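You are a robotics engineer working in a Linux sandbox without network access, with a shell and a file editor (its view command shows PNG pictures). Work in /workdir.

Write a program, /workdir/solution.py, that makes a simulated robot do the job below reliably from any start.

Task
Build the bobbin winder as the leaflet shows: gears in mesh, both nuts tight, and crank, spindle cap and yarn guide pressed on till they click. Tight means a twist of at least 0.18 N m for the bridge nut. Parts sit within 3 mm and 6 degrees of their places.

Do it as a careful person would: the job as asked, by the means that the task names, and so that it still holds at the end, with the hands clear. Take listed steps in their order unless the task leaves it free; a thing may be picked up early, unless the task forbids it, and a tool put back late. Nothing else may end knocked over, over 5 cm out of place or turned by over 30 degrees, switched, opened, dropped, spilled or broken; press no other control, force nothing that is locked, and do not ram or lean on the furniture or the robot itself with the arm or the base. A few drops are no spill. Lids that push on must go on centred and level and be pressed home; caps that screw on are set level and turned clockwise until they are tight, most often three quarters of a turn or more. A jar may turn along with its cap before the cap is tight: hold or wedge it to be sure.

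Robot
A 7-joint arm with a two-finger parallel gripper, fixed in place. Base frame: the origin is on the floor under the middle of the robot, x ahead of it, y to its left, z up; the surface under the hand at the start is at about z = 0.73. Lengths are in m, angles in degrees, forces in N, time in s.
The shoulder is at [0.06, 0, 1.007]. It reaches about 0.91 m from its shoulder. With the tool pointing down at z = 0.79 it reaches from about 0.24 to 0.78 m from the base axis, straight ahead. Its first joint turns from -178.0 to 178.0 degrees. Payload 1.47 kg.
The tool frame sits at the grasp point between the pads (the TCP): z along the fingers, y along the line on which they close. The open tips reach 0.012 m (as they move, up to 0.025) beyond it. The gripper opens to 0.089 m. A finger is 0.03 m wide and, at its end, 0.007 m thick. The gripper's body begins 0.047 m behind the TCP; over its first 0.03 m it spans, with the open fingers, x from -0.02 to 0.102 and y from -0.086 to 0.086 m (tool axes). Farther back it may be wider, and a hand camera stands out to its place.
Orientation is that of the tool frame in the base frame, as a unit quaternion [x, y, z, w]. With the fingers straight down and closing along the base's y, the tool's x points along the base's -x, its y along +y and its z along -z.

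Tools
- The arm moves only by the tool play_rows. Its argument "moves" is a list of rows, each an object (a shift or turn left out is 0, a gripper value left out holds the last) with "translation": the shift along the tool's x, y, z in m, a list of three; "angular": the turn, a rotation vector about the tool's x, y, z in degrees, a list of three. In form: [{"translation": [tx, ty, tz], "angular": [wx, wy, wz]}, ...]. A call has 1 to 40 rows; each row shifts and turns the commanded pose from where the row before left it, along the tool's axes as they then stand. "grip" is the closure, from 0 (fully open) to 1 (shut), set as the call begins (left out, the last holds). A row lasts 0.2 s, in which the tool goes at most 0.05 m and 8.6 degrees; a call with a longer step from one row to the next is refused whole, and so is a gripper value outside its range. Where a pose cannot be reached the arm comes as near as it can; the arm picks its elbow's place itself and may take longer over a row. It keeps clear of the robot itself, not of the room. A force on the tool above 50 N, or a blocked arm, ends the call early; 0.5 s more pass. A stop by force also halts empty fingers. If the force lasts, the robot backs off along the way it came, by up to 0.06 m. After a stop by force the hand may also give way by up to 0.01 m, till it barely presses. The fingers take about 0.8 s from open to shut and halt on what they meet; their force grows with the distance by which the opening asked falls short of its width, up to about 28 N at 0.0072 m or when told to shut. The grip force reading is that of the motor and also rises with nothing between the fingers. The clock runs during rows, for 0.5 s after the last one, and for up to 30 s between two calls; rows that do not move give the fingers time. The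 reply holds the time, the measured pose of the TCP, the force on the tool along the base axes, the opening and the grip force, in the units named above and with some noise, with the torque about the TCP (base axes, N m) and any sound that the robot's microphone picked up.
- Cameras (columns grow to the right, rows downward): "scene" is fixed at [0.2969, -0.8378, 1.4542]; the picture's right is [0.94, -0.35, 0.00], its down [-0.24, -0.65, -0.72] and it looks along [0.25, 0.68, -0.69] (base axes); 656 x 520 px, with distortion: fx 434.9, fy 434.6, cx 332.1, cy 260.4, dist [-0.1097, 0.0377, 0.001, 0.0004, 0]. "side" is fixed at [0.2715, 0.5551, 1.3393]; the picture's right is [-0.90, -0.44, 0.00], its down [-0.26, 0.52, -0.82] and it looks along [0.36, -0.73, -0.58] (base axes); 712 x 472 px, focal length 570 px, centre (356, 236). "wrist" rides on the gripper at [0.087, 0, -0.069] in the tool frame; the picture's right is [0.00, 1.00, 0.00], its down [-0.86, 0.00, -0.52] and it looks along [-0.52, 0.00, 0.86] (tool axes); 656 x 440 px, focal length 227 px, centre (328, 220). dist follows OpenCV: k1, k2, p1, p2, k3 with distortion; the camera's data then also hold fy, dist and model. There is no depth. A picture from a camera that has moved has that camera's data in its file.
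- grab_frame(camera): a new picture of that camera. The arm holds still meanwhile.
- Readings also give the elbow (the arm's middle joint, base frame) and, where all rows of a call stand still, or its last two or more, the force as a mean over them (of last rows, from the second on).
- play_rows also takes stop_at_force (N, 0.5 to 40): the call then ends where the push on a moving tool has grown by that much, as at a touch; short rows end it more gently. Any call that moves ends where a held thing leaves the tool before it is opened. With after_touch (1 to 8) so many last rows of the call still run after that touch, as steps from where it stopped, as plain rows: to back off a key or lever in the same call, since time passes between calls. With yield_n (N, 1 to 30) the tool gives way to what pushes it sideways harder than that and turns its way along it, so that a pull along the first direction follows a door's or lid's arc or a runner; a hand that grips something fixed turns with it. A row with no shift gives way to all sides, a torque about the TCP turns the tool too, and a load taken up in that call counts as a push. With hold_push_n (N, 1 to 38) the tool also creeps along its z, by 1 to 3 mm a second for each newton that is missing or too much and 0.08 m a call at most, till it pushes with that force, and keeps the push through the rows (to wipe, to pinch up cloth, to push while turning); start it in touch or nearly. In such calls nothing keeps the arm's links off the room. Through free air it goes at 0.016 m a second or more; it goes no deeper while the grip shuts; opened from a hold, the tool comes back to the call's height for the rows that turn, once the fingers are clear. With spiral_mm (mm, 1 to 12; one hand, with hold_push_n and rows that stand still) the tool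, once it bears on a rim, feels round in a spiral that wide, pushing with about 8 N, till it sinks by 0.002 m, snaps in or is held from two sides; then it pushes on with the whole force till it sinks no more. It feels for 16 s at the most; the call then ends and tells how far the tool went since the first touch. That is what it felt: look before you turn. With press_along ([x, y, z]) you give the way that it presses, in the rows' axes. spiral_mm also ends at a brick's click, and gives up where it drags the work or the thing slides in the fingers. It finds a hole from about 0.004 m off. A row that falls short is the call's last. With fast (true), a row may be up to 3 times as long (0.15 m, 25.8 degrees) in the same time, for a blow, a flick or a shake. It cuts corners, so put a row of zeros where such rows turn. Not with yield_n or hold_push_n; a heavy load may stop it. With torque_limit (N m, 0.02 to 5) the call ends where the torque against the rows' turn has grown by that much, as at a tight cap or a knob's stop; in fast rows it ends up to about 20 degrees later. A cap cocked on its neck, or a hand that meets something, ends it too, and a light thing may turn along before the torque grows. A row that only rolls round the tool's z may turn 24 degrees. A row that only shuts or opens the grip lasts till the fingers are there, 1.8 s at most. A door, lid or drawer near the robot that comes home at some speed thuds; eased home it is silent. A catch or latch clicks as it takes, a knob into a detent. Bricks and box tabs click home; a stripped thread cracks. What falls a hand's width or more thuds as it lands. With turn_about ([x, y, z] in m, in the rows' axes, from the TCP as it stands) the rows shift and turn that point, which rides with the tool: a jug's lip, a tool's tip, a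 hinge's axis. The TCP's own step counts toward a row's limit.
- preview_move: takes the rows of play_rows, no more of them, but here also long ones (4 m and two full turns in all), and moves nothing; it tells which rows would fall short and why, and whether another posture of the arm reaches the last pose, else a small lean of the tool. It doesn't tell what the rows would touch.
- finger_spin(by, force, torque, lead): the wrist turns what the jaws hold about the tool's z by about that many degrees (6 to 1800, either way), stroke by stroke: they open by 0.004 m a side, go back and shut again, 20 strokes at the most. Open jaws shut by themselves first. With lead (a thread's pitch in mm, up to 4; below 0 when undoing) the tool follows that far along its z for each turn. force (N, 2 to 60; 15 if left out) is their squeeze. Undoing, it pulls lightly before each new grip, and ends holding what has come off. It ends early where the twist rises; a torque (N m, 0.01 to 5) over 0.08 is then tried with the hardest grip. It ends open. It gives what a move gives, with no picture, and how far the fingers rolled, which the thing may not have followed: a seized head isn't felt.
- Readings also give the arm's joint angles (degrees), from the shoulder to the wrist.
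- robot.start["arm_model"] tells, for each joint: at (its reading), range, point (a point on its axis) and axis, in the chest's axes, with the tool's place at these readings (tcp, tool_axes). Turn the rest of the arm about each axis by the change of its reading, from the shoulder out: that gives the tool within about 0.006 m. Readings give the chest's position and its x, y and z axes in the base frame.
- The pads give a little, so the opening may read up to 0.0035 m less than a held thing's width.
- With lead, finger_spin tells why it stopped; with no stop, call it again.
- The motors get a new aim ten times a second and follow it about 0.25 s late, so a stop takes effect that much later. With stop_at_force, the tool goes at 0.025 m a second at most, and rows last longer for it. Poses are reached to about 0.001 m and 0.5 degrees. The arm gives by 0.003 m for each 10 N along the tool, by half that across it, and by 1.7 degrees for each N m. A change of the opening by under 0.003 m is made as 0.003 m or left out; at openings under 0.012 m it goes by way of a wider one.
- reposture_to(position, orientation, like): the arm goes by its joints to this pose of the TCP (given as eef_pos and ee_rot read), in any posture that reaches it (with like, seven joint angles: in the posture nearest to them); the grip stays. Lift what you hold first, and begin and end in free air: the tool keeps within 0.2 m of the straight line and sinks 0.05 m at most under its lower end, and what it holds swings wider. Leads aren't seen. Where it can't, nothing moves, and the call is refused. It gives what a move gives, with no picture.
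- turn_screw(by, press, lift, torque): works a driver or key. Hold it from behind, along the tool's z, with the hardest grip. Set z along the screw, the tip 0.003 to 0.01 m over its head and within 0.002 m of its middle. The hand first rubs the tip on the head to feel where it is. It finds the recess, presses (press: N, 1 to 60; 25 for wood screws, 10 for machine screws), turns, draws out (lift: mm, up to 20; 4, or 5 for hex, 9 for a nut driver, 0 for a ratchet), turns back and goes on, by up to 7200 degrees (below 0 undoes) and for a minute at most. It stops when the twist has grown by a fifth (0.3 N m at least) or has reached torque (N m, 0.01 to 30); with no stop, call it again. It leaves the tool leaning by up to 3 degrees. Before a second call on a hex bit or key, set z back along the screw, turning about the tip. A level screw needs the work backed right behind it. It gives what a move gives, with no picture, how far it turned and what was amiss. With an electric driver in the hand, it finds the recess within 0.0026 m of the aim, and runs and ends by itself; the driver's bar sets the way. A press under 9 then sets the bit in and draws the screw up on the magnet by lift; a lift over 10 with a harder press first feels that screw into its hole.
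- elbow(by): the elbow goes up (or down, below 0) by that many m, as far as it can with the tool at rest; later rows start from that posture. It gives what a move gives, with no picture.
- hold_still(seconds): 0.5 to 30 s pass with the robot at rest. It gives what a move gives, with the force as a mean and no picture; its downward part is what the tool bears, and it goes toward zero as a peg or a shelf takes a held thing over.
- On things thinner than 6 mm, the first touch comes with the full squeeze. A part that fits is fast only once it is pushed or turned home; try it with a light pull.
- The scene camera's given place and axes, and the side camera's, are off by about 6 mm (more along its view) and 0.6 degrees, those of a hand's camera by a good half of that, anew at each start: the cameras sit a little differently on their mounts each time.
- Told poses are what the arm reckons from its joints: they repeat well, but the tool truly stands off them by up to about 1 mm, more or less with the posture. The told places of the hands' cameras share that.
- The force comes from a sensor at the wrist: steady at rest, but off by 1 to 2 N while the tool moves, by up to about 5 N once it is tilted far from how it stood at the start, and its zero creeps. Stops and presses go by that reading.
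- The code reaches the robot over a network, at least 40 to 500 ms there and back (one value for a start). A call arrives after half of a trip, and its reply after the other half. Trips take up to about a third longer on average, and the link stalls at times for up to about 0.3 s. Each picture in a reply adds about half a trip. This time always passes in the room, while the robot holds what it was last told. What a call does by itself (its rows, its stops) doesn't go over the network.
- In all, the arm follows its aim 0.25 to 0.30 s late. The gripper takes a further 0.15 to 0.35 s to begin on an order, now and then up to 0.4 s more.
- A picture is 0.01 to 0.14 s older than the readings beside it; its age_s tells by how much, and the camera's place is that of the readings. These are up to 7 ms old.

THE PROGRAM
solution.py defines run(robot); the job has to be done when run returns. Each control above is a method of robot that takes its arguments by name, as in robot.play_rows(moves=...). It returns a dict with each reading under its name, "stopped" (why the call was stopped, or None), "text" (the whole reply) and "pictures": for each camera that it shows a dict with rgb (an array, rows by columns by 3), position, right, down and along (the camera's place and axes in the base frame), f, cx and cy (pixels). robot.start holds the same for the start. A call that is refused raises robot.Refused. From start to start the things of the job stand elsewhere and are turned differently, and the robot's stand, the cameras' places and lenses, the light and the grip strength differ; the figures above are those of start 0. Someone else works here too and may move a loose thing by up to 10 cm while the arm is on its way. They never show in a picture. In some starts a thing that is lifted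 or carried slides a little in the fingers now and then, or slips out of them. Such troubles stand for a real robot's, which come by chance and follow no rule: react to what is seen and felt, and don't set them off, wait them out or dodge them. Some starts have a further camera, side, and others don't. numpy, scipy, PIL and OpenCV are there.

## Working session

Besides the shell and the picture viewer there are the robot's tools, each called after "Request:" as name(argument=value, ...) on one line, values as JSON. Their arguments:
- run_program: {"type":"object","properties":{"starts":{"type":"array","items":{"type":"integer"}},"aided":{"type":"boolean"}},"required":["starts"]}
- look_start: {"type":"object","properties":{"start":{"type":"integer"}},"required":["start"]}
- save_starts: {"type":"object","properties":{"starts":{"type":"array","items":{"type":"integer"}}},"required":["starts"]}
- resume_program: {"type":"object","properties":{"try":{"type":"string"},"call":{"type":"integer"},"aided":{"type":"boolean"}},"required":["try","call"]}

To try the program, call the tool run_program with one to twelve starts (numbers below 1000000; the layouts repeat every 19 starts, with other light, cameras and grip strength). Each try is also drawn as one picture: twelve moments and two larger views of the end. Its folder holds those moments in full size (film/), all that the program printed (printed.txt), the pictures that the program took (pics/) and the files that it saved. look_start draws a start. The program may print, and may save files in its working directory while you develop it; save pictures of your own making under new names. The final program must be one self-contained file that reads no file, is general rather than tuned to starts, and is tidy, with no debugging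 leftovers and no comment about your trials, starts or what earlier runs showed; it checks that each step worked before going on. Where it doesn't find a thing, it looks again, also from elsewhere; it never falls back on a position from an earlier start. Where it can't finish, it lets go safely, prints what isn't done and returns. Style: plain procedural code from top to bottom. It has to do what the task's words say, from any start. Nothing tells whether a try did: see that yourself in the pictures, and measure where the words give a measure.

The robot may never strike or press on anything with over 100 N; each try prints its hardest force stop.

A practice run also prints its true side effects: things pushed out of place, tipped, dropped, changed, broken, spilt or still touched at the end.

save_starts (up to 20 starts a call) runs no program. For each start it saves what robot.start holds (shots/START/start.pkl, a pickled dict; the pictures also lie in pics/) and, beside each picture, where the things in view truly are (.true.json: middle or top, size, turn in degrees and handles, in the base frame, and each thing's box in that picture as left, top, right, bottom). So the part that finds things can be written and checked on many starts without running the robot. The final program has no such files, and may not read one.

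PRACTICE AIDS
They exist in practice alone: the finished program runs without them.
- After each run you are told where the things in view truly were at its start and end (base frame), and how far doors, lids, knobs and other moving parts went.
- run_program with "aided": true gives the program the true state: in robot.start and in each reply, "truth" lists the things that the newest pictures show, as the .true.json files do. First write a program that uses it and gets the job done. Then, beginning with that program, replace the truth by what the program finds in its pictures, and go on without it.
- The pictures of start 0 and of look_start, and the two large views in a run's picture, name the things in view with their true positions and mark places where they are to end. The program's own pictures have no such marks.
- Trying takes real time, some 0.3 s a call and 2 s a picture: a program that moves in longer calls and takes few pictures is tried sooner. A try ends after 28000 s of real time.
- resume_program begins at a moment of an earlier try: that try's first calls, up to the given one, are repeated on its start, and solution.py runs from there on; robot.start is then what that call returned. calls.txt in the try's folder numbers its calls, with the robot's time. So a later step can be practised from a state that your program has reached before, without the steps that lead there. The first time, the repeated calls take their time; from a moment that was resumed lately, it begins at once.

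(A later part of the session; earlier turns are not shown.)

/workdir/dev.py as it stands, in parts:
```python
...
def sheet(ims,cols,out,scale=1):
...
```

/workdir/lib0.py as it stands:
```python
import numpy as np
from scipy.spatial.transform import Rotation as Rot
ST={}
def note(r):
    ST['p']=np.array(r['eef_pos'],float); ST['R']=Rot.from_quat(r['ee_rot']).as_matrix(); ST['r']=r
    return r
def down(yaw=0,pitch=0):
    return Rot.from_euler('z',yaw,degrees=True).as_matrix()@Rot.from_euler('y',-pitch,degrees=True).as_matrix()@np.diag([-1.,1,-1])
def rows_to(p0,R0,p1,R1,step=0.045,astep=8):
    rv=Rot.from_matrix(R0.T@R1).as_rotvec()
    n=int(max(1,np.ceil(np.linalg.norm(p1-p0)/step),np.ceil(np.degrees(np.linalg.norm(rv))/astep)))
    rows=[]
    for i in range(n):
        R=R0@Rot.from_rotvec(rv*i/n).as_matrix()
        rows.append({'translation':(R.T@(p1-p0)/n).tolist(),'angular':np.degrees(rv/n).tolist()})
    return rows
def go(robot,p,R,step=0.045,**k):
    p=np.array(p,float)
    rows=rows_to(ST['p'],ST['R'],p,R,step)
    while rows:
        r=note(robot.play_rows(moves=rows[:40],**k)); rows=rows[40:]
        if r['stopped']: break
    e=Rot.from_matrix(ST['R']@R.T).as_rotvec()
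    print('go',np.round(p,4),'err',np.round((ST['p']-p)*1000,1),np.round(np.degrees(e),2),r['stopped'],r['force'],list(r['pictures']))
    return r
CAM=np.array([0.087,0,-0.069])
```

View /workdir/v/a.png

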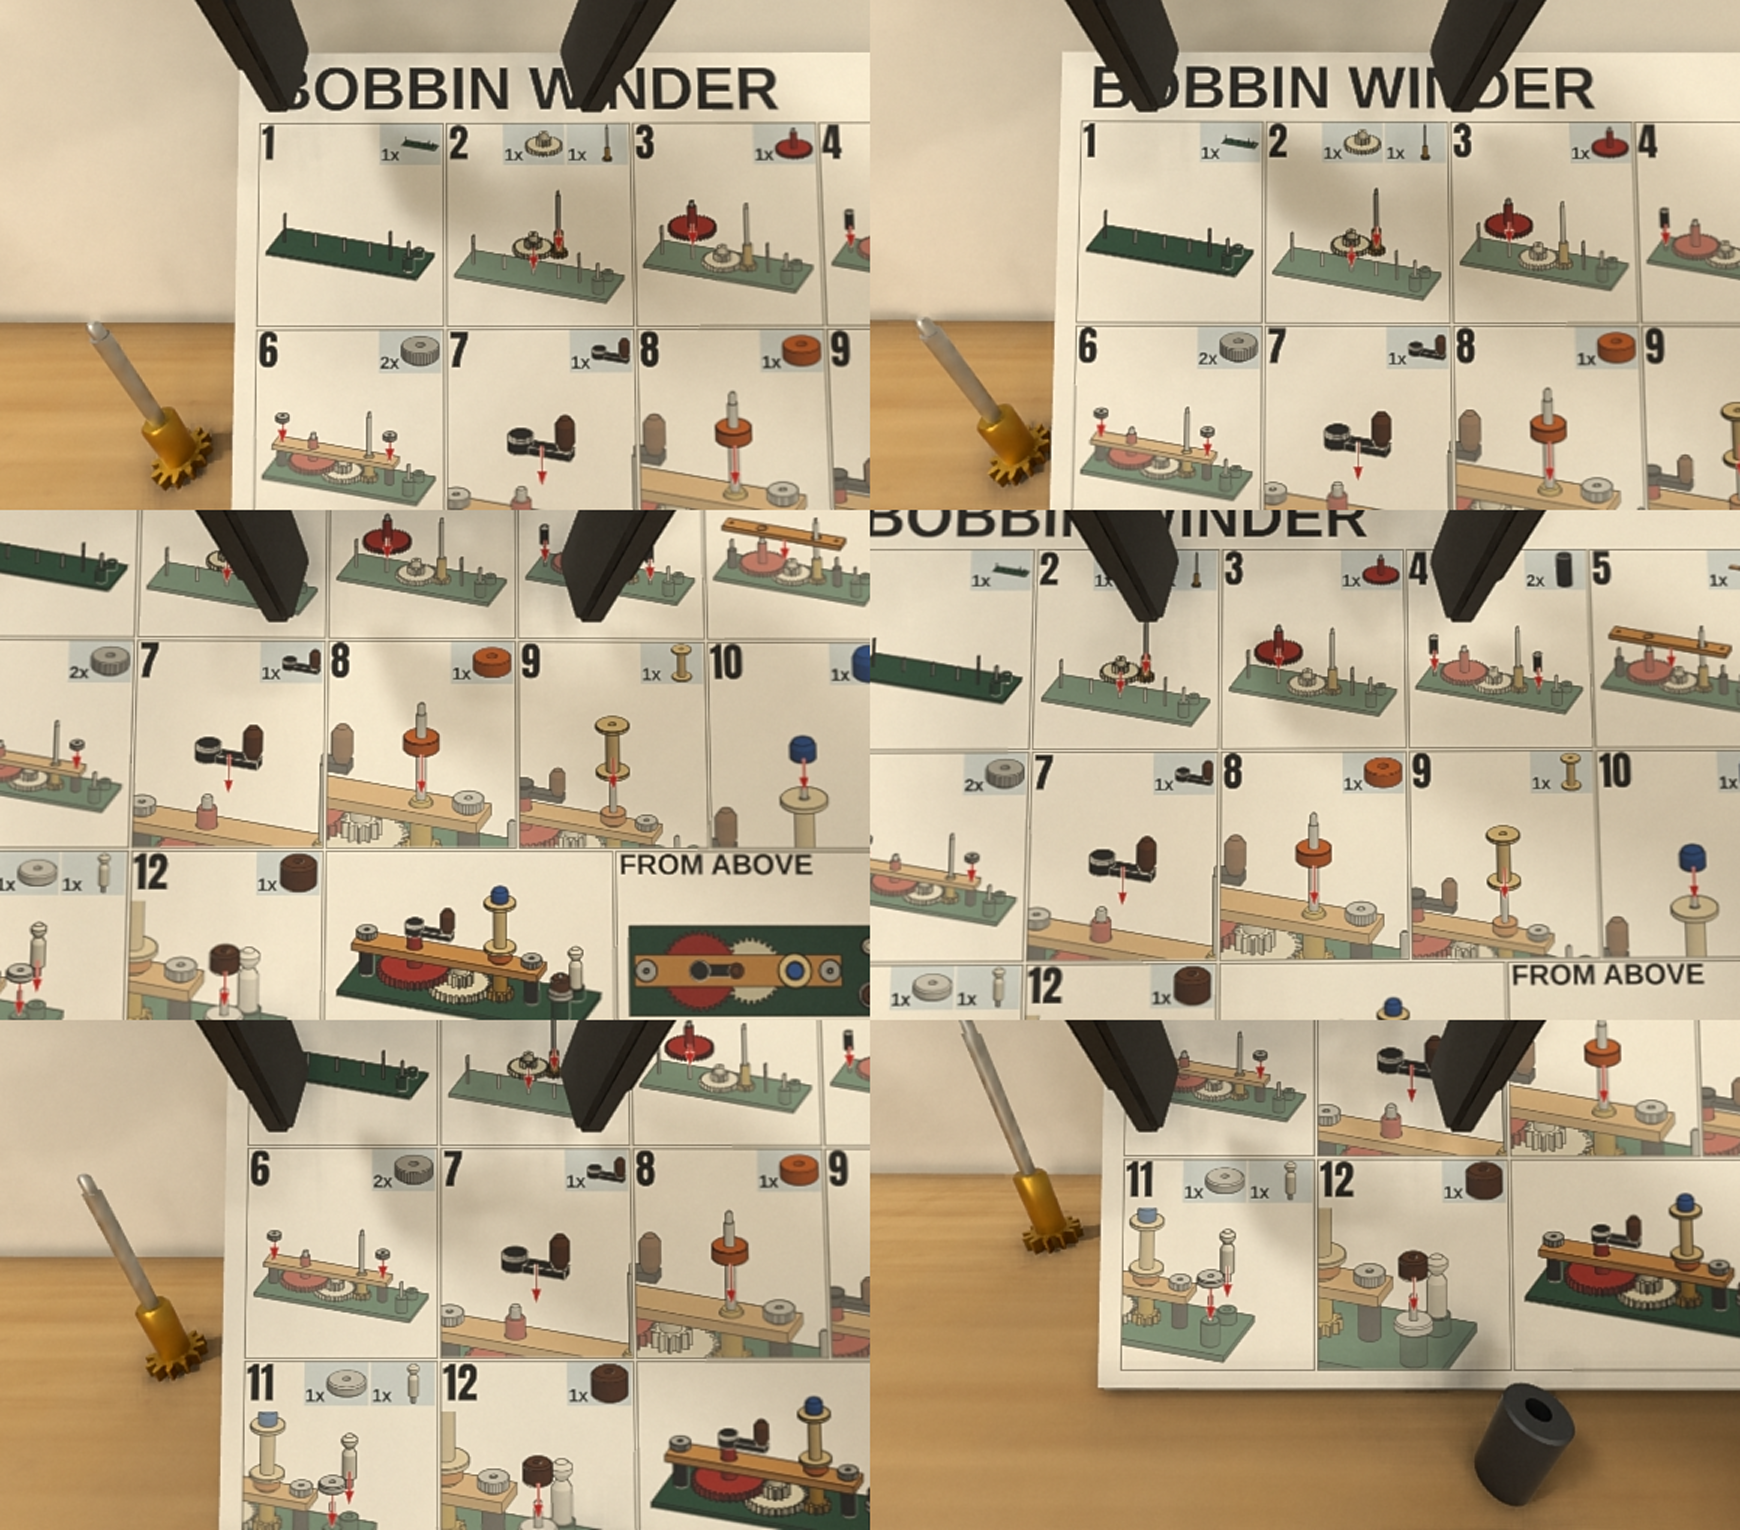

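```bash
cd /workdir; python3 -c "
from dev import *
P='runs/002_start0/pics/%03d_wrist.png'
ims=[np.array(Image.open(P%i))[::-1,::-1][130:440,90:570] for i in (24,29,31,34,43,45)]
sheet(ims,2,'v/a.png',1.7)
"
```

```text
(no output)
```

View /workdir/v/a.png

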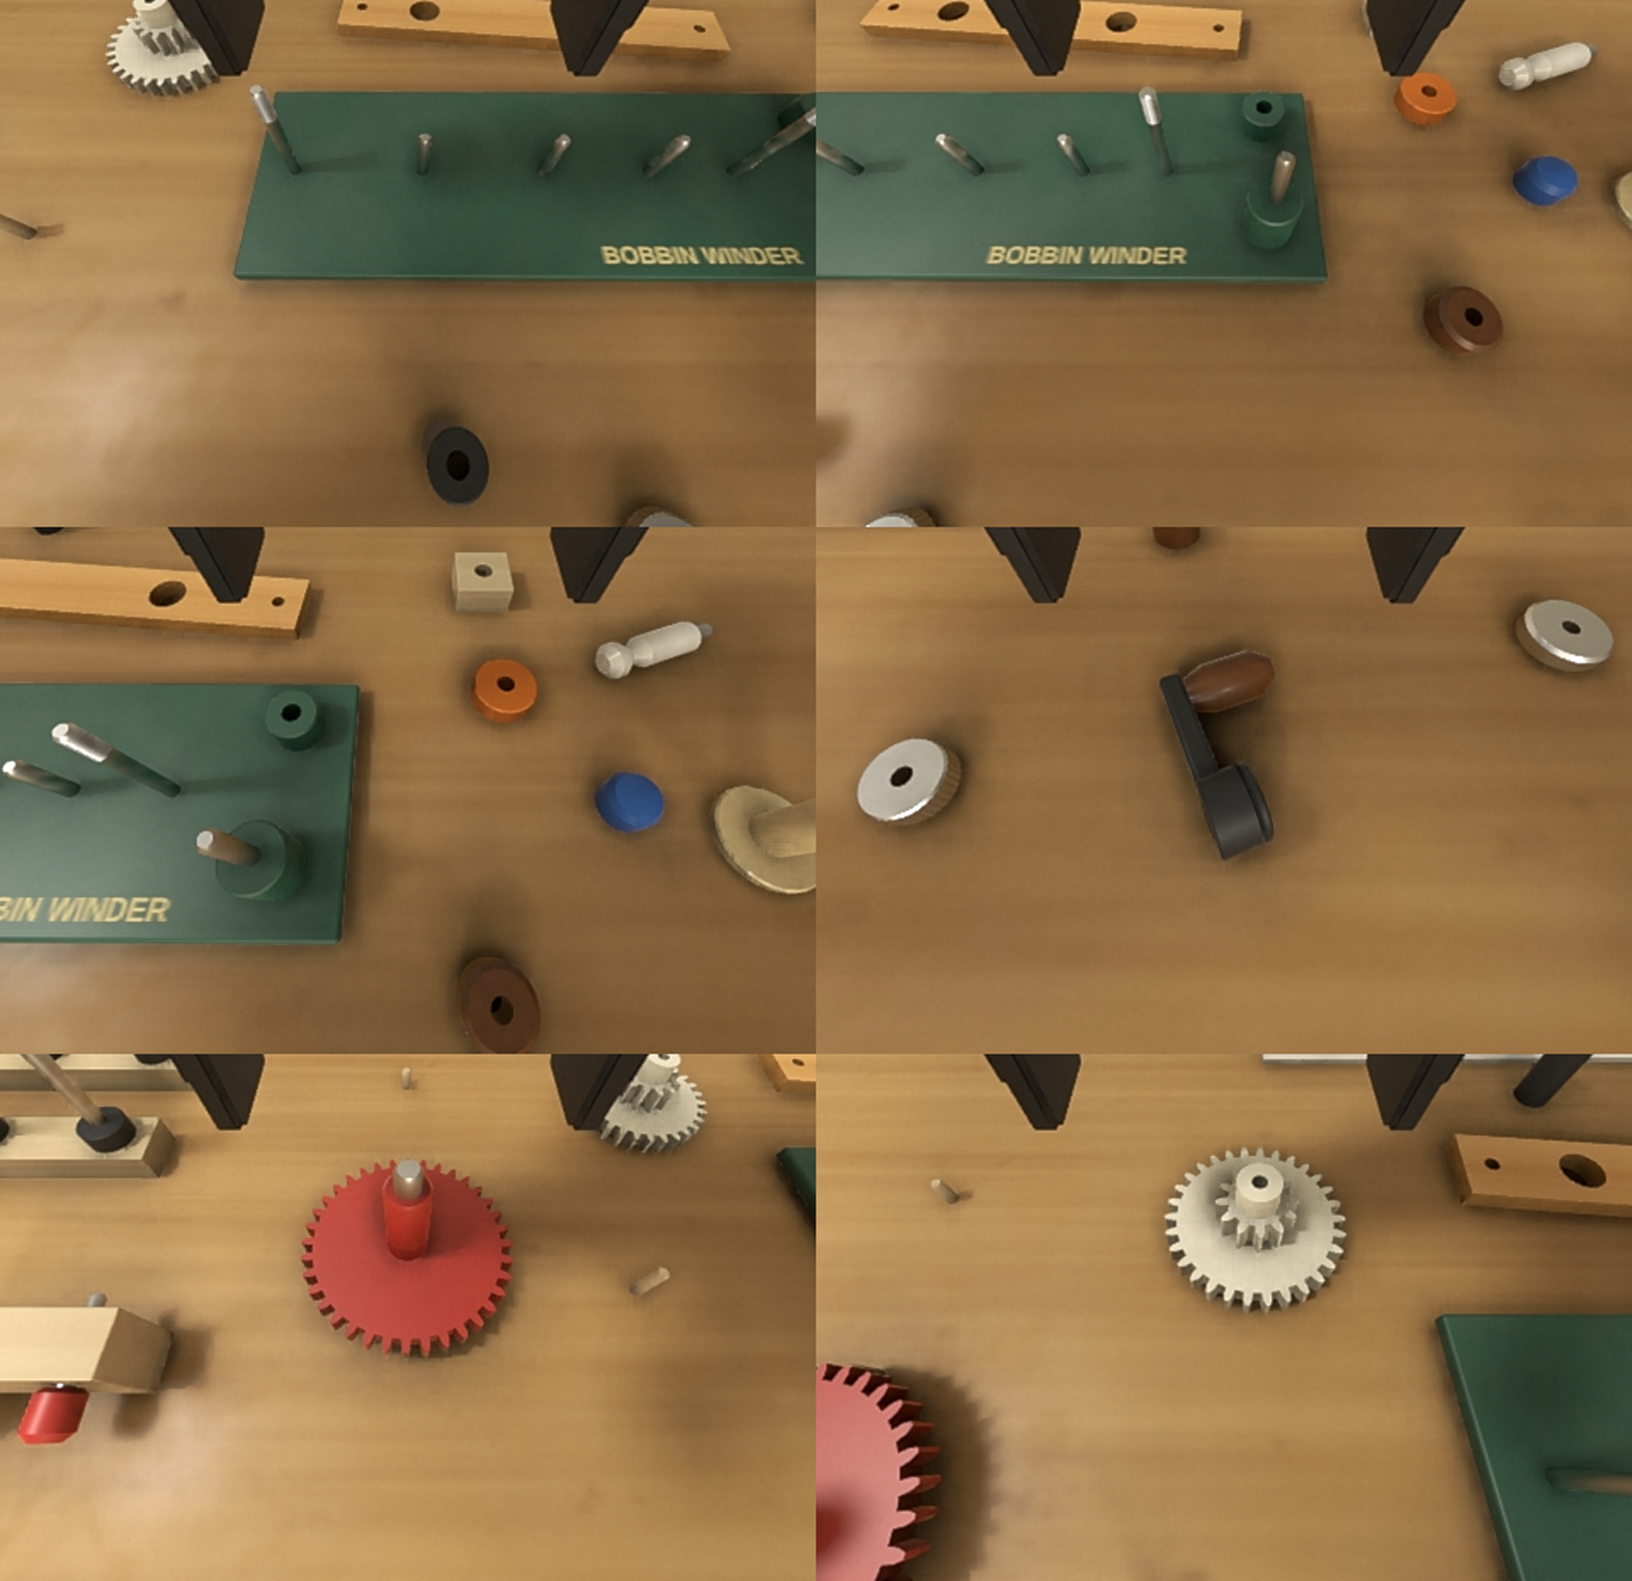

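```bash
cd /workdir
python3 -c "
from dev import *
ims=[np.array(Image.open('shots/%d/pics/000_scene.png'%i)) for i in (1,2,3,7,9,12,14,15,16)]
sheet(ims,3,'v/a.png',0.9)
"
```

```text
(no output)
```

View /workdir/v/a.png

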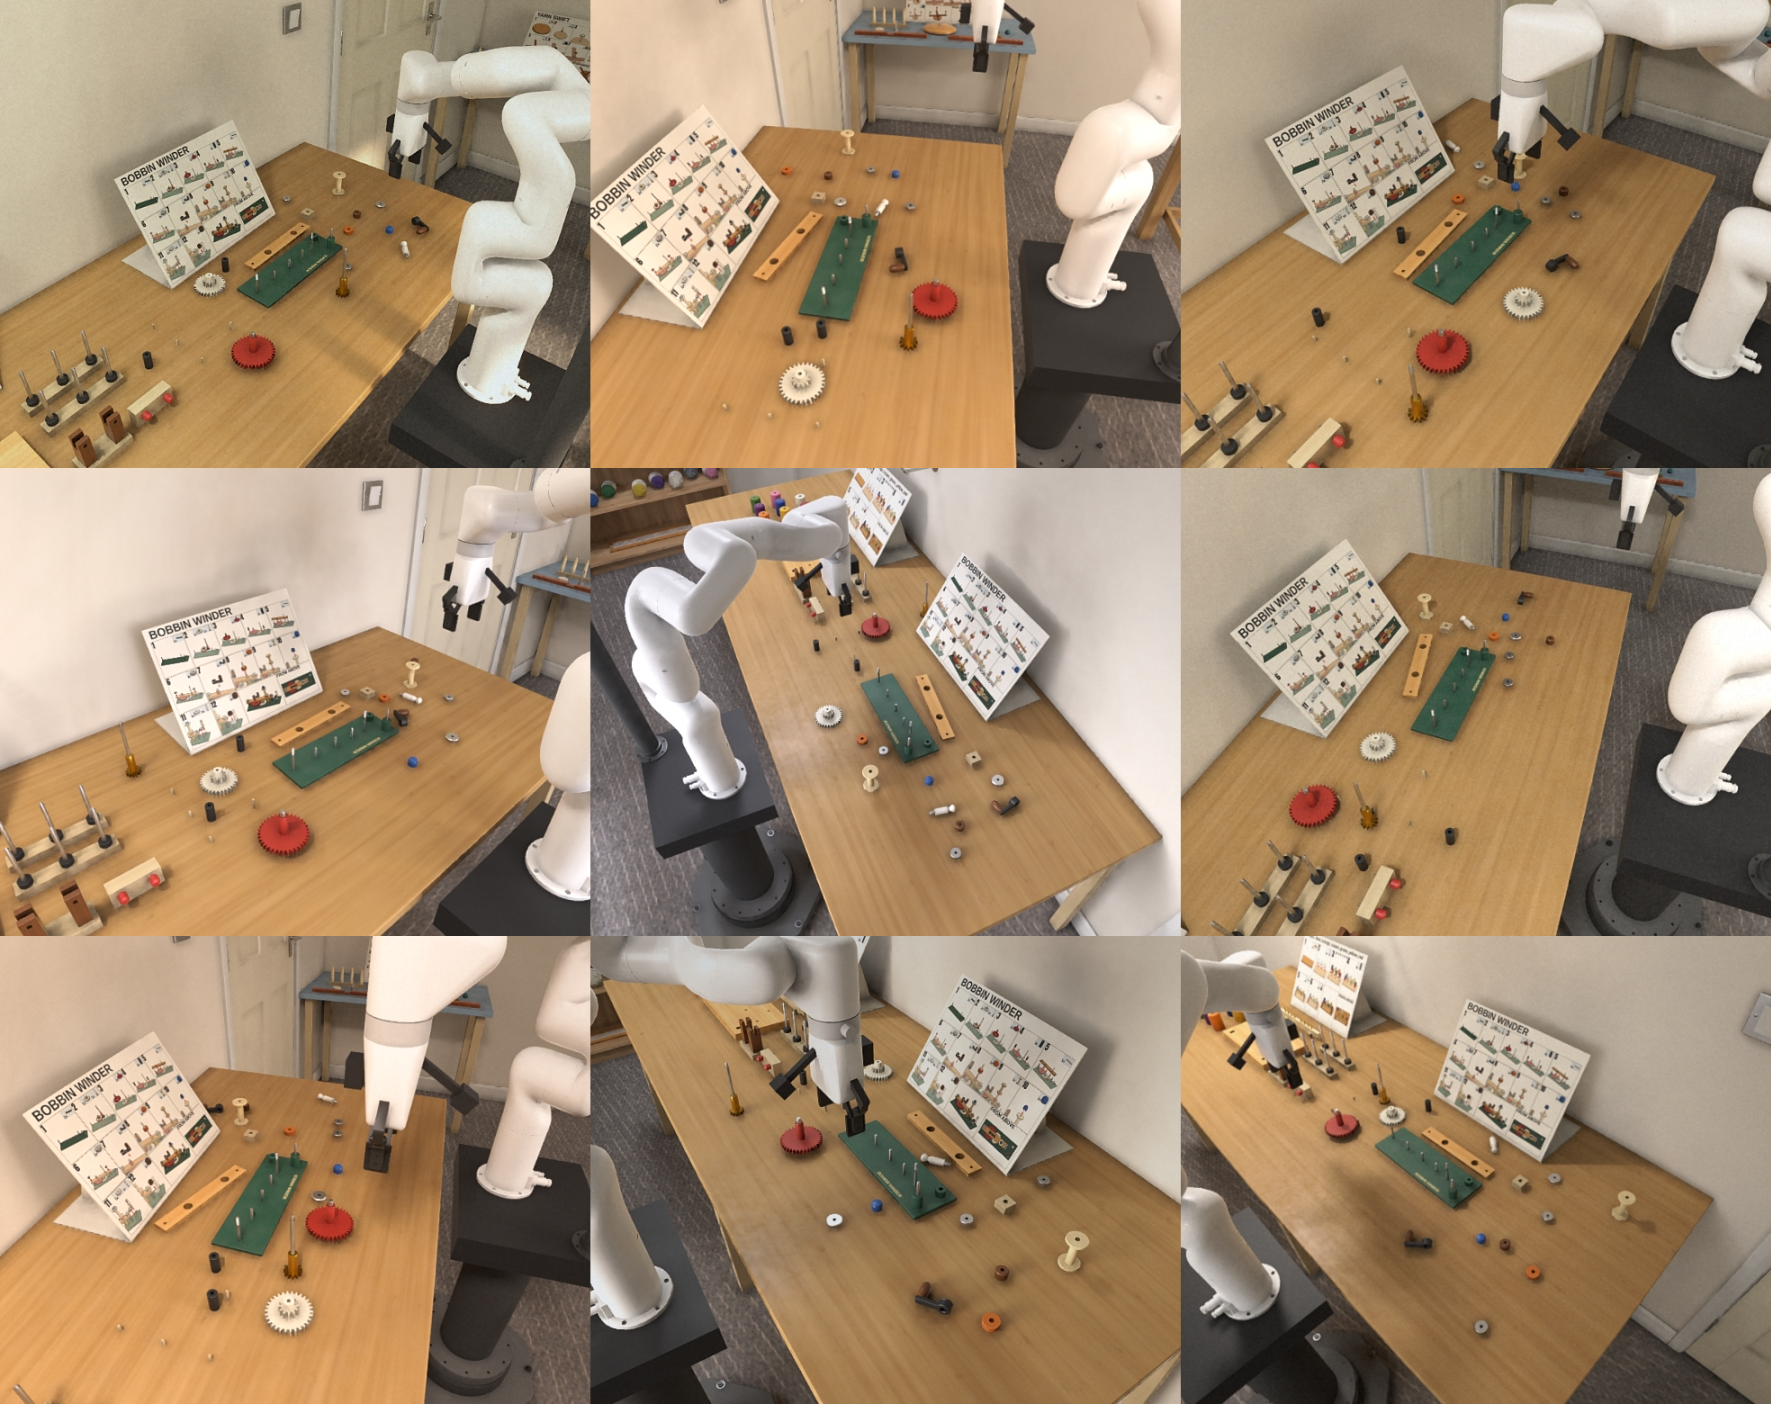

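```bash
cd /workdir; cat >> dev.py <<'E'
def truth0(i):
    T={}
    for c in ['scene','wrist','side']:
        try: d=json.load(open(f'shots/{i}/pics/000_{c}.true.json'))
        except: continue
        for t in d['things']:
            T.setdefault((t['name'],tuple(t['centre'])),t)
    return list(T.values())
E
python3 -c "
from dev import *
import matplotlib
" 2>&1; python3 -c "
from dev import *
import collections
D=collections.defaultdict(list)
for i in range(19):
    T=truth0(i)
    b=[t for t in T if t['name']=='winder base']
    oth=[(t['name'],t['centre'],t['size']) for t in T if t['name'] not in ('winder base','spindle gear','double gear','large gear','spacer','bridge','drive collar','wooden bobbin','tension disc','tension weight','bridge nut','crank','spindle cap','yarn guide')]
    far=[(t['name'],round(float(np.hypot(t['centre'][0]-.06,t['centre'][1])),2)) for t in T if np.hypot(t['centre'][0]-.06,t['centre'][1])>0.70 and t['name'] not in [o[0] for o in oth]]
    print(i,b[0]['centre'] if b else None,oth,far)
    if b:
        for t in T: D[t['name']].append((t['centre'][0]-b[0]['centre'][0],t['centre'][1]-b[0]['centre'][1],t['foot_top_z'][0],t['tilt']))
for k,v in D.items():
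    v=np.array(v); print(k,v.min(0).round(3),v.max(0).round(3))
"

```

```text
Traceback (most recent call last):
  File "<string>", line 3, in <module>
    import matplotlib
ModuleNotFoundError: No module named 'matplotlib'
0 [0.563, -0.19, 0.766] [] [('spindle gear', 0.83), ('wooden bobbin', 0.71), ('yarn guide', 0.76)]
1 [0.613, -0.04, 0.766] [] [('spacer', 0.71), ('wooden bobbin', 0.81), ('bridge nut', 0.83)]
2 None [] [('drive collar', 0.82), ('wooden bobbin', 0.77), ('tension weight', 0.7)]
3 [0.563, 0.01, 0.766] [] [('spacer', 0.72), ('tension disc', 0.74), ('yarn guide', 0.86)]
4 [0.563, -0.19, 0.766] [] [('spacer', 0.71), ('wooden bobbin', 0.81), ('tension disc', 0.84), ('bridge nut', 0.86), ('yarn guide', 0.73)]
5 [0.563, 0.11, 0.766] [] [('double gear', 0.72), ('spacer', 0.81), ('crank', 0.73)]
6 None [('locking pin', [0.496, 0.603, 0.758], [0.016, 0.016, 0.051])] [('double gear', 0.85), ('bridge nut', 0.73)]
7 [0.563, 0.06, 0.766] [] [('spindle gear', 0.87), ('tension weight', 0.78)]
8 [0.563, 0.01, 0.766] [] [('spacer', 0.75), ('tension disc', 0.77), ('crank', 0.76), ('spindle cap', 0.72)]
9 [0.563, 0.01, 0.766] [] [('spindle gear', 0.86), ('tension disc', 0.71), ('crank', 0.72)]
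10 [0.613, -0.04, 0.766] [] [('double gear', 0.7), ('bridge', 0.71), ('wooden bobbin', 0.77), ('crank', 0.73)]
11 [0.563, 0.11, 0.766] [] [('large gear', 0.82), ('spacer', 0.78), ('spindle cap', 0.8)]
12 None [] [('large gear', 0.76), ('wooden bobbin', 0.84), ('crank', 0.73), ('yarn guide', 0.71)]
13 [0.563, 0.01, 0.766] [] [('spindle gear', 0.71), ('spacer', 0.7), ('tension disc', 0.82)]
14 [0.563, 0.21, 0.766] [] [('tension weight', 0.71), ('crank', 0.8)]
15 [0.613, 0.06, 0.766] [] [('double gear', 0.83), ('spacer', 0.71), ('wooden bobbin', 0.75), ('bridge nut', 0.8)]
16 None [('locking pin', [0.496, 0.503, 0.758], [0.016, 0.016, 0.051])] [('wooden bobbin', 0.85), ('tension disc', 0.75)]
17 None [] [('spindle gear', 0.79), ('double gear', 0.72), ('bridge nut', 0.8)]
18 [0.563, 0.06, 0.766] [] [('large gear', 0.75), ('drive collar', 0.79)]
spindle gear [-0.216 -0.003  0.73   0.   ] [0.318 0.41  0.73  0.   ]
double gear [-0.278  0.074  0.73   0.   ] [0.168 0.434 0.73  0.   ]
large gear [-0.225  0.045  0.728  0.   ] [0.198 0.37  0.731 3.   ]
spacer [-0.175 -0.04   0.73   0.   ] [0.209 0.451 0.73  0.   ]
bridge [ 0.089 -0.072  0.73   0.   ] [0.169 0.069 0.73  0.   ]
drive collar [-0.144 -0.408  0.73   0.   ] [ 0.264 -0.002  0.73   0.   ]
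wooden bobbin [-0.158 -0.409  0.73   0.   ] [0.177 0.    0.73  0.   ]
tension disc [-0.209 -0.411  0.73   0.   ] [ 0.259 -0.042  0.73   0.   ]
tension weight [-0.213 -0.514  0.73   0.   ] [ 0.194 -0.206  0.73   0.   ]
bridge nut [-0.226 -0.489  0.73   0.   ] [0.235 0.065 0.73  0.   ]
crank [-0.182 -0.452  0.726 90.   ] [ 2.84e-01 -1.40e-02  7.26e-01  9.00e+01]
spindle cap [-0.246 -0.474  0.73   0.   ] [ 0.265 -0.086  0.73   0.   ]
yarn guide [-0.193 -0.478  0.727 89.   ] [ 3.00e-01 -3.00e-02  7.27e-01  8.90e+01]
winder base [0.   0.   0.73 0.  ] [0.   0.   0.73 0.  ]
```

```bash
cd /workdir; cat > kin.py <<'E'
import numpy as np, pickle
from scipy.spatial.transform import Rotation as Rot
from lib0 import down
def model(s):
    m=s['arm_model']; A=np.array(s['chest axes']).T; c=np.array(s['chest position'])
    return dict(at=np.array(m['at']),rng=np.array(m['range']),pt=np.array(m['point'])@A.T+c,ax=np.array(m['axis'])@A.T,tcp=A@np.array(m['tcp'])+c,R=A@np.array(m['tool_axes']).T)
def rod(a,t):
    K=np.array([[0,-a[2],a[1]],[a[2],0,-a[0]],[-a[1],a[0],0]]); return np.eye(3)+np.sin(t)*K+(1-np.cos(t))*K@K
def fk(M,q):
    R=np.eye(3);t=np.zeros(3);P=[];A=[]
    for i in range(7):
        p=R@M['pt'][i]+t;a=R@M['ax'][i];a/=np.linalg.norm(a);P.append(p);A.append(a)
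        Q=rod(a,np.radians(q[i]-M['at'][i]));R=Q@R;t=Q@(t-p)+p
    return R@M['tcp']+t,R@M['R'],np.array(P),np.array(A)
def ik(M,p,R,q0,it=60):
    q=np.array(q0,float)
    for k in range(it):
        x,Q,P,A=fk(M,q)
        e=np.r_[p-x,0.3*Rot.from_matrix(R@Q.T).as_rotvec()]
        if np.linalg.norm(e)<1e-4: return q,True
        J=np.vstack([np.cross(A,x-P).T,0.3*A.T])
        dq=J.T@np.linalg.solve(J@J.T+1e-4*np.eye(6),e)
        dq*=min(1,0.3/np.abs(dq).max())
        q=np.clip(q+np.degrees(dq),M['rng'][:,0],M['rng'][:,1])
    return q,False
if __name__=='__main__':
    np.set_printoptions(precision=4,suppress=True)
    for i in (0,1,2,3,5,6):
        s=pickle.load(open(f'shots/{i}/start.pkl','rb'));M=model(s)
        print(s['joint angles'],s['ee_rot'])
    x,R,P,A=fk(M,[0]*7);print(x,R,P,A,sep='\n')
    for yaw in (0,90,-90,180):
      for p in ([.56,0,.76],[.56,.3,.76],[.56,-.3,.76],[.35,0,.76],[.56,0,.95]):
        q,ok=ik(M,np.array(p),down(yaw),[0,20,0,80,0,60,0]);print(yaw,p,q.round(0),ok)
E
python3 kin.py; grep -h "joints allow" runs/002_start0/printed.txt | cut -c1-100
```

```text
[-94.6, -46.1, 59.7, 113.8, 38.5, 93.1, 137.6] [-0.001, 1.0, 0.0, 0.0]
[-59.2, 2.1, 23.9, 110.9, -0.9, 67.1, 144.9] [-0.001, 1.0, 0.0, 0.0]
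[-55.4, -7.9, -0.1, 107.8, 0.0, 80.1, 124.6] [0.0, 1.0, 0.0, 0.0]
[88.2, -49.7, -69.4, 121.8, -45.9, 83.6, -145.0] [0.0, 1.0, 0.0, -0.001]
[72.8, -34.9, -37.9, 122.3, -20.6, 86.8, -138.6] [0.0, 1.0, 0.0, 0.0]
[52.2, 0.5, 0.9, 113.4, -0.1, 66.1, -127.0] [-0.001, 1.0, 0.0, 0.001]
[-0.0408 -0.      1.8894]
[[-1.      0.0004  0.0002]
 [-0.0005 -1.      0.    ]
 [ 0.0002  0.      1.    ]]
[[ 0.06    0.      1.007 ]
 [ 0.06    0.      1.007 ]
 [ 0.06    0.      1.3   ]
 [ 0.1125  0.0001  1.3   ]
 [ 0.0351  0.0001  1.6426]
 [ 0.0351  0.0001  1.6426]
 [-0.0408  0.      1.7396]]
[[ 0.      0.      1.    ]
 [-0.0005  1.      0.    ]
 [-0.      0.      1.    ]
 [-0.0005  1.     -0.    ]
 [ 0.0001  0.0001  1.    ]
 [-0.0006  1.     -0.    ]
 [ 0.0002  0.      1.    ]]
0 [0.56, 0, 0.76] [ -18.   26.   18.  121.  -14.   34. -170.] True
0 [0.56, 0.3, 0.76] [   9.   41.   26.  100.  -24.   45. -134.] True
0 [0.56, -0.3, 0.76] [ -79.   62.   64.   96.  -62.   64. -175.] False
0 [0.35, 0, 0.76] [  12.   -5.  -13.  165.   -4.   20. -175.] False
0 [0.56, 0, 0.95] [ -25.    7.   26.  112.   -4.   62. -175.] False
90 [0.56, 0, 0.76] [  9.  25.  -9. 122.   7.  34.  85.] True
90 [0.56, 0.3, 0.76] [ 33.  37.  -2. 100.   2.  42. 120.] True
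90 [0.56, -0.3, 0.76] [-17.  39. -16. 100.  15.  43.  50.] True
90 [0.35, 0, 0.76] [  3.  -5.  -3. 166.  -1.  20.  91.] True
90 [0.56, 0, 0.95] [  9.   7.  -9. 112.   1.  62.  89.] True
-90 [0.56, 0, 0.76] [ -9.  25.   9. 122.  -7.  34. -85.] True
-90 [0.56, 0.3, 0.76] [ 17.  39.  16. 100. -15.  43. -50.] True
-90 [0.56, -0.3, 0.76] [ -33.   37.    2.  100.   -2.   42. -120.] True
-90 [0.35, 0, 0.76] [ -3.  -5.   3. 166.   1.  20. -91.] True
-90 [0.56, 0, 0.95] [ -9.   7.   9. 112.  -1.  62. -89.] True
180 [0.56, 0, 0.76] [ -0.  25.  -0. 122.   0.  33.  -0.] True
180 [0.56, 0.3, 0.76] [ 23.  38.   9. 100.  -8.  43.  36.] True
180 [0.56, -0.3, 0.76] [-23.  38.  -9. 100.   8.  43. -36.] True
180 [0.35, 0, 0.76] [ -0.  -5.  -0. 166.  -0.  20.   0.] True
180 [0.56, 0, 0.95] [ -0.   7.  -0. 112.   0.  62.   0.] True
joints allow a turn about the tool's z of: [0.0, 0.0]
{'stopped': None, 'clock': 3.1, 'eef_pos': [0.8744, -0.0589, 1.0014], 'ee_rot': [-0.001, 0.964, 0.00
```

```bash
cd /workdir; cat > lib1.py <<'E'
import numpy as np, pickle
from scipy.spatial.transform import Rotation as Rot
ST={}
np.set_printoptions(precision=4,suppress=True,linewidth=200)
CAM=np.array([0.087,0,-0.069])
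def note(r):
    ST['p']=np.array(r['eef_pos'],float); ST['R']=Rot.from_quat(r['ee_rot']).as_matrix(); ST['r']=r; ST['q']=np.array(r['joint angles'])
    if 'truth' in r: ST['truth']=r['truth']
    return r
def hand(az=0,tilt=0):
    "camera side (tool x) toward azimuth az; tilt>0: fingers point toward az, camera on top"
    return Rot.from_euler('z',az,degrees=True).as_matrix()@Rot.from_euler('y',-tilt,degrees=True).as_matrix()@np.diag([1.,-1,-1])
def rows_to(p0,R0,p1,R1,step=0.045,astep=8):
    rv=Rot.from_matrix(R0.T@R1).as_rotvec()
    n=int(max(1,np.ceil(np.linalg.norm(p1-p0)/step),np.ceil(np.degrees(np.linalg.norm(rv))/astep)))
    rows=[]
    for i in range(n):
        R=R0@Rot.from_rotvec(rv*i/n).as_matrix()
        rows.append({'translation':(R.T@(p1-p0)/n).tolist(),'angular':np.degrees(rv/n).tolist()})
    return rows
Z={'translation':[0,0,0],'angular':[0,0,0]}
def show(tag,r):
    print(tag,'t',r['clock'],'p',r['eef_pos'],'F',r['force'],'T',r['wrist_torque'],'o',r['opening'],'g',r['grip_force'],'stop',r['stopped'],{k:v for k,v in r.items() if k not in ('stopped','clock','eef_pos','ee_rot','force','wrist_torque','opening','grip_force','joint angles','elbow','chest position','chest axes','truth','text','pictures') and 'joints allow' not in k})
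def go(robot,p,R=None,step=0.045,still=1,v=False,**k):
    p=np.array(p,float)
    if R is None: R=ST['R']
    rows=rows_to(ST['p'],ST['R'],p,R,step)+[Z]*still
    while rows:
        r=note(robot.play_rows(moves=rows[:40],**k)); rows=rows[40:]
        if r['stopped']: break
    e=Rot.from_matrix(ST['R']@R.T).as_rotvec()
    if v or r['stopped'] or np.linalg.norm(ST['p']-p)>0.002: print('go',np.round(p,4),'err',np.round((ST['p']-p)*1000,1),np.round(np.degrees(e),2),r['stopped'],r['force'],ST['q'].round(0))
    return r
def repost(robot,p,R,like):
    return note(robot.reposture_to(position=list(map(float,p)),orientation=Rot.from_matrix(R).as_quat().tolist(),like=list(map(float,like))))
def grip(robot,w,n=5):
    return note(robot.play_rows(moves=[Z]*n,grip=float(np.clip(1-w/0.0889,0,1))))
LOG=[]
def snap(robot,cam='wrist',tag=''):
    r=robot.grab_frame(camera=cam)
    if 'truth' in r: ST['truth']=r['truth']
    c=dict(r['pictures'][cam]); c.update(cam=cam,tag=tag,p=ST['p'],R=ST['R'],q=ST['q'],opening=ST['r']['opening'],truth=r.get('truth'))
    LOG.append(c); return c
def save(): pickle.dump(LOG,open('log.pkl','wb'))
def tr(name,k=0):
    return [t for t in ST['truth'] if t['name']==name][k]
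def tip(w): return 0.012+np.sqrt(0.055**2-(0.035465-(0.0889-w)/2)**2)-0.042039
E
cat lib1.py > solution.py; cat >> solution.py <<'E'
def run(robot):
    note(robot.start)
    r=repost(robot,[0.5,0,1.06],hand(0),[0,0,0,110,0,70,0]); show('rep',r); print(ST['q'])
    c=robot.start['pictures']['side']
    al=np.array(c['along']);dn=np.array(c['down']);rt=np.array(c['right'])
    P=np.array(c['position'])+0.45*al+0.11*dn
    R1=np.array([-rt,np.cross(dn,-rt),dn]).T
    go(robot,P,R1,v=True)
    snap(robot,'side','h_side'); 
    R2=np.array([al,np.cross(dn,al),dn]).T
    go(robot,P,R2,v=True)
    for w in (0.0889,0.07,0.05,0.035,0.02,0):
        r=grip(robot,w,6); show('grip %.3f'%w,r); snap(robot,'side','h_front'); snap(robot,'wrist','fingers')
    go(robot,[0.45,0.0,0.9],hand(0),v=True)
    go(robot,[0.45,0.0,0.77],hand(0),v=True)
    r=go(robot,[0.45,0.0,0.745],hand(0),step=0.002,stop_at_force=3,v=True); show('touch',r); print(r['text'])
    r=note(robot.play_rows(moves=[Z]*3)); show('still',r)
    r=note(robot.play_rows(moves=[{'translation':[0,0,-0.01]}]+[Z]*2)); show('up10',r)
    r=note(robot.play_rows(moves=[{'translation':[0,0,-0.04]}]*3,grip=0)); show('up120',r)
    r=note(robot.play_rows(moves=[Z]*1)); show('still',r)
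    r=note(robot.play_rows(moves=[Z]*2)); show('still',r)
    b=np.array([0.563,-0.19,0])
    for az,dx,dy,z,t in ((0,0,0.08,0.86,0),(0,0,0,0.86,0),(0,0,-0.1,0.86,0),(0,-0.03,0,0.92,0),(-45,0,-0.05,0.86,0),(-90,0,-0.13,0.85,0),(-90,0,-0.04,0.85,0),(-90,0,0.1,0.85,0),(-135,0,0.05,0.86,0),(-90,0,0.1,0.85,30),(0,0,0.1,0.84,30),(0,0,-0.1,0.84,30),(45,0,0,0.86,0),(90,0,0.1,0.85,0),(90,0,0,0.85,0),(90,0,-0.1,0.85,0),(90,0,-0.13,0.84,30)):
        go(robot,b+[dx,dy,z],hand(az,t),still=2,v=True); snap(robot,'wrist','base')
    save()
E
```

```text
(no output)
```

Request:
run_program(starts=[0])

```text
start 0: the program ran to its end; ended at 75 s after 64 calls; force stops 0; side effects: none; picture: runs/003_start0/film.png
truly, at the start (base frame, m): spindle gear middle [0.881, 0.115, 0.8], turned -85.0 degrees; double gear middle [0.657, 0.035, 0.748], turned 17.0 degrees; large gear middle [0.547, 0.18, 0.77], turned -1.0 degrees; spacer middle [0.743, -0.128, 0.749], turned 8.0 degrees; spacer middle [0.452, -0.125, 0.749], turned -8.0 degrees; bridge middle [0.677, -0.188, 0.735], turned 85.0 degrees; drive collar middle [0.614, -0.414, 0.736], turned -91.0 degrees; wooden bobbin middle [0.548, -0.513, 0.763], turned 70.0 degrees; tension disc middle [0.43, -0.558, 0.734], turned 52.0 degrees; tension weight middle [0.496, -0.396, 0.739], turned 40.0 degrees; bridge nut middle [0.424, -0.194, 0.736], turned 1.0 degrees; bridge nut middle [0.368, -0.32, 0.736], turned -118.0 degrees; crank middle [0.382, -0.426, 0.741], turned 22.0 degrees; spindle cap middle [0.56, -0.459, 0.739], turned -166.0 degrees; yarn guide middle [0.639, -0.496, 0.738], turned 14.0 degrees; winder base middle [0.563, -0.19, 0.766], turned -90.0 degrees
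truly, at the end (base frame, m): spindle gear middle [0.881, 0.115, 0.8], turned -85.0 degrees; double gear middle [0.657, 0.035, 0.748], turned 17.0 degrees; large gear middle [0.547, 0.18, 0.77], turned -1.0 degrees; spacer middle [0.743, -0.128, 0.749], turned 8.0 degrees; spacer middle [0.452, -0.125, 0.749], turned -8.0 degrees; bridge middle [0.677, -0.188, 0.735], turned 85.0 degrees; drive collar middle [0.614, -0.414, 0.736], turned -91.0 degrees; wooden bobbin middle [0.548, -0.513, 0.763], turned 70.0 degrees; tension disc middle [0.43, -0.558, 0.734], turned 52.0 degrees; tension weight middle [0.496, -0.396, 0.739], turned 40.0 degrees; bridge nut middle [0.424, -0.194, 0.736], turned 1.0 degrees; bridge nut middle [0.368, -0.32, 0.736], turned -118.0 degrees; crank middle [0.382, -0.426, 0.741], turned 22.0 degrees; spindle cap middle [0.56, -0.459, 0.739], turned -166.0 degrees; yarn guide middle [0.639, -0.496, 0.738], turned 14.0 degrees; winder base middle [0.563, -0.19, 0.766], turned -90.0 degrees
.3 p [0.4496, -0.0009, 0.8839] F [0.5, 0.5, 0.5] T [-0.08, 0.04, 0.01] o 0.0773 g 0.0 stop None {}
still t 36.1 p [0.4497, -0.0013, 0.8847] F [0.0, 0.0, 0.2] T [0.0, 0.0, 0.01] o 0.0885 g 0.2 stop None {'mean force': [0.06, 0.19, 0.19]}
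still t 37.2 p [0.4496, -0.0013, 0.8847] F [0.0, 0.2, 0.2] T [-0.04, -0.01, 0.01] o 0.0885 g 0.1 stop None {'mean force': [0.06, 0.2, 0.21]}
go [ 0.563 -0.11   0.86 ] err [ 0.  -0.1  0.1] [-0.11  0.23  0.23] None [-0.1, 0.3, 0.3] [ -6.  16.  -6. 115.   2.  49. -14.]
go [ 0.563 -0.19   0.86 ] err [-0.8 -0.5  0.1] [-0.11 -0.34 -0.46] None [0.1, 0.2, 0.3] [-13.  20.  -9. 110.   4.  50. -23.]
go [ 0.563 -0.29   0.86 ] err [ 0.4  0.3 -0.3] [0.   0.34 0.11] None [0.0, 0.0, 0.0] [-21.  28. -10.  98.   6.  55. -34.]
go [ 0.533 -0.19   0.92 ] err [-0.2  0.1 -0.3] [-0.11  0.11  0.  ] None [0.1, 0.2, 0.3] [-13.  10.  -9. 112.   2.  57. -23.]
go [ 0.563 -0.24   0.86 ] err [0.  0.6 0.7] [ 0.27 -0.24  0.23] None [0.0, 0.2, 0.3] [-13.  24. -15. 105.   8.  52.  14.]
go [ 0.563 -0.32   0.85 ] err [ 0.2 -0.6 -0.5] [-0.08  0.08 -0.16] None [0.1, 0.2, 0.1] [-14.  33. -23.  94.  15.  56.  48.]
go [ 0.563 -0.23   0.85 ] err [-0.3  0.2  0. ] [-0.16 -0.   -0.  ] None [0.0, 0.1, 0.2] [ -4.  25. -22. 106.  12.  51.  58.]
go [ 0.563 -0.09   0.85 ] err [ 0.  -0.1  0.4] [ 0.16 -0.16 -0.08] None [0.2, 0.2, 0.2] [  8.  17. -20. 117.   8.  47.  74.]
go [ 0.563 -0.14   0.86 ] err [ 0.6 -0.4 -0.1] [-0.17 -0.19  0.18] None [0.1, 0.2, 0.0] [ 10.  19. -28. 114.  11.  50. 111.]
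go [ 0.563 -0.09   0.85 ] err [-0.1  0.7  0.3] [ 0.    0.16 -0.04] None [0.2, -0.3, 0.3] [ 28.  20. -29. 118. -28.  48. 110.]
go [ 0.563 -0.09   0.84 ] err [-0.4 -0.5 -0.2] [ 0.03  0.09 -0.11] None [0.1, 0.1, 0.3] [-53.  13.  39. 143. -13.  -2.  -4.]
go [ 0.563 -0.29   0.84 ] err [ 0.2  0.3 -0.7] [ 0.03  0.09 -0.11] None [0.0, -0.1, -0.1] [-82.  30.  49. 125. -15.  11. -28.]
go [ 0.563 -0.19   0.86 ] err [-0.2 -0.1  0.3] [-0.12 -0.3   0.13] None [0.2, 0.2, 0.1] [-67.  30.  53. 109. -29.  55. -46.]
go [ 0.563 -0.09   0.85 ] err [ 0.5 -0.3  0.2] [0.   0.16 0.  ] None [-0.1, 0.1, 0.2] [-67.  32.  63. 115. -36.  55. -76.]
go [ 0.563 -0.19   0.85 ] err [-0.4  0.2  0.1] [0.24 0.08 0.  ] None [0.1, 0.2, 0.3] [-73.  37.  60. 108. -37.  58. -86.]
go [ 0.563 -0.29   0.85 ] err [-0.8  0.  -0.9] [0.16 0.16 0.  ] None [0.0, 0.0, 0.1] [-73.  42.  55.  97. -38.  62. -96.]
go [ 0.563 -0.32   0.84 ] err [ 1.  -0.1  0.7] [-0.18 -0.18  0.04] None [0.2, 0.5, 0.2] [ -71.   63.   56.   66.  -22.   86. -114.]
```

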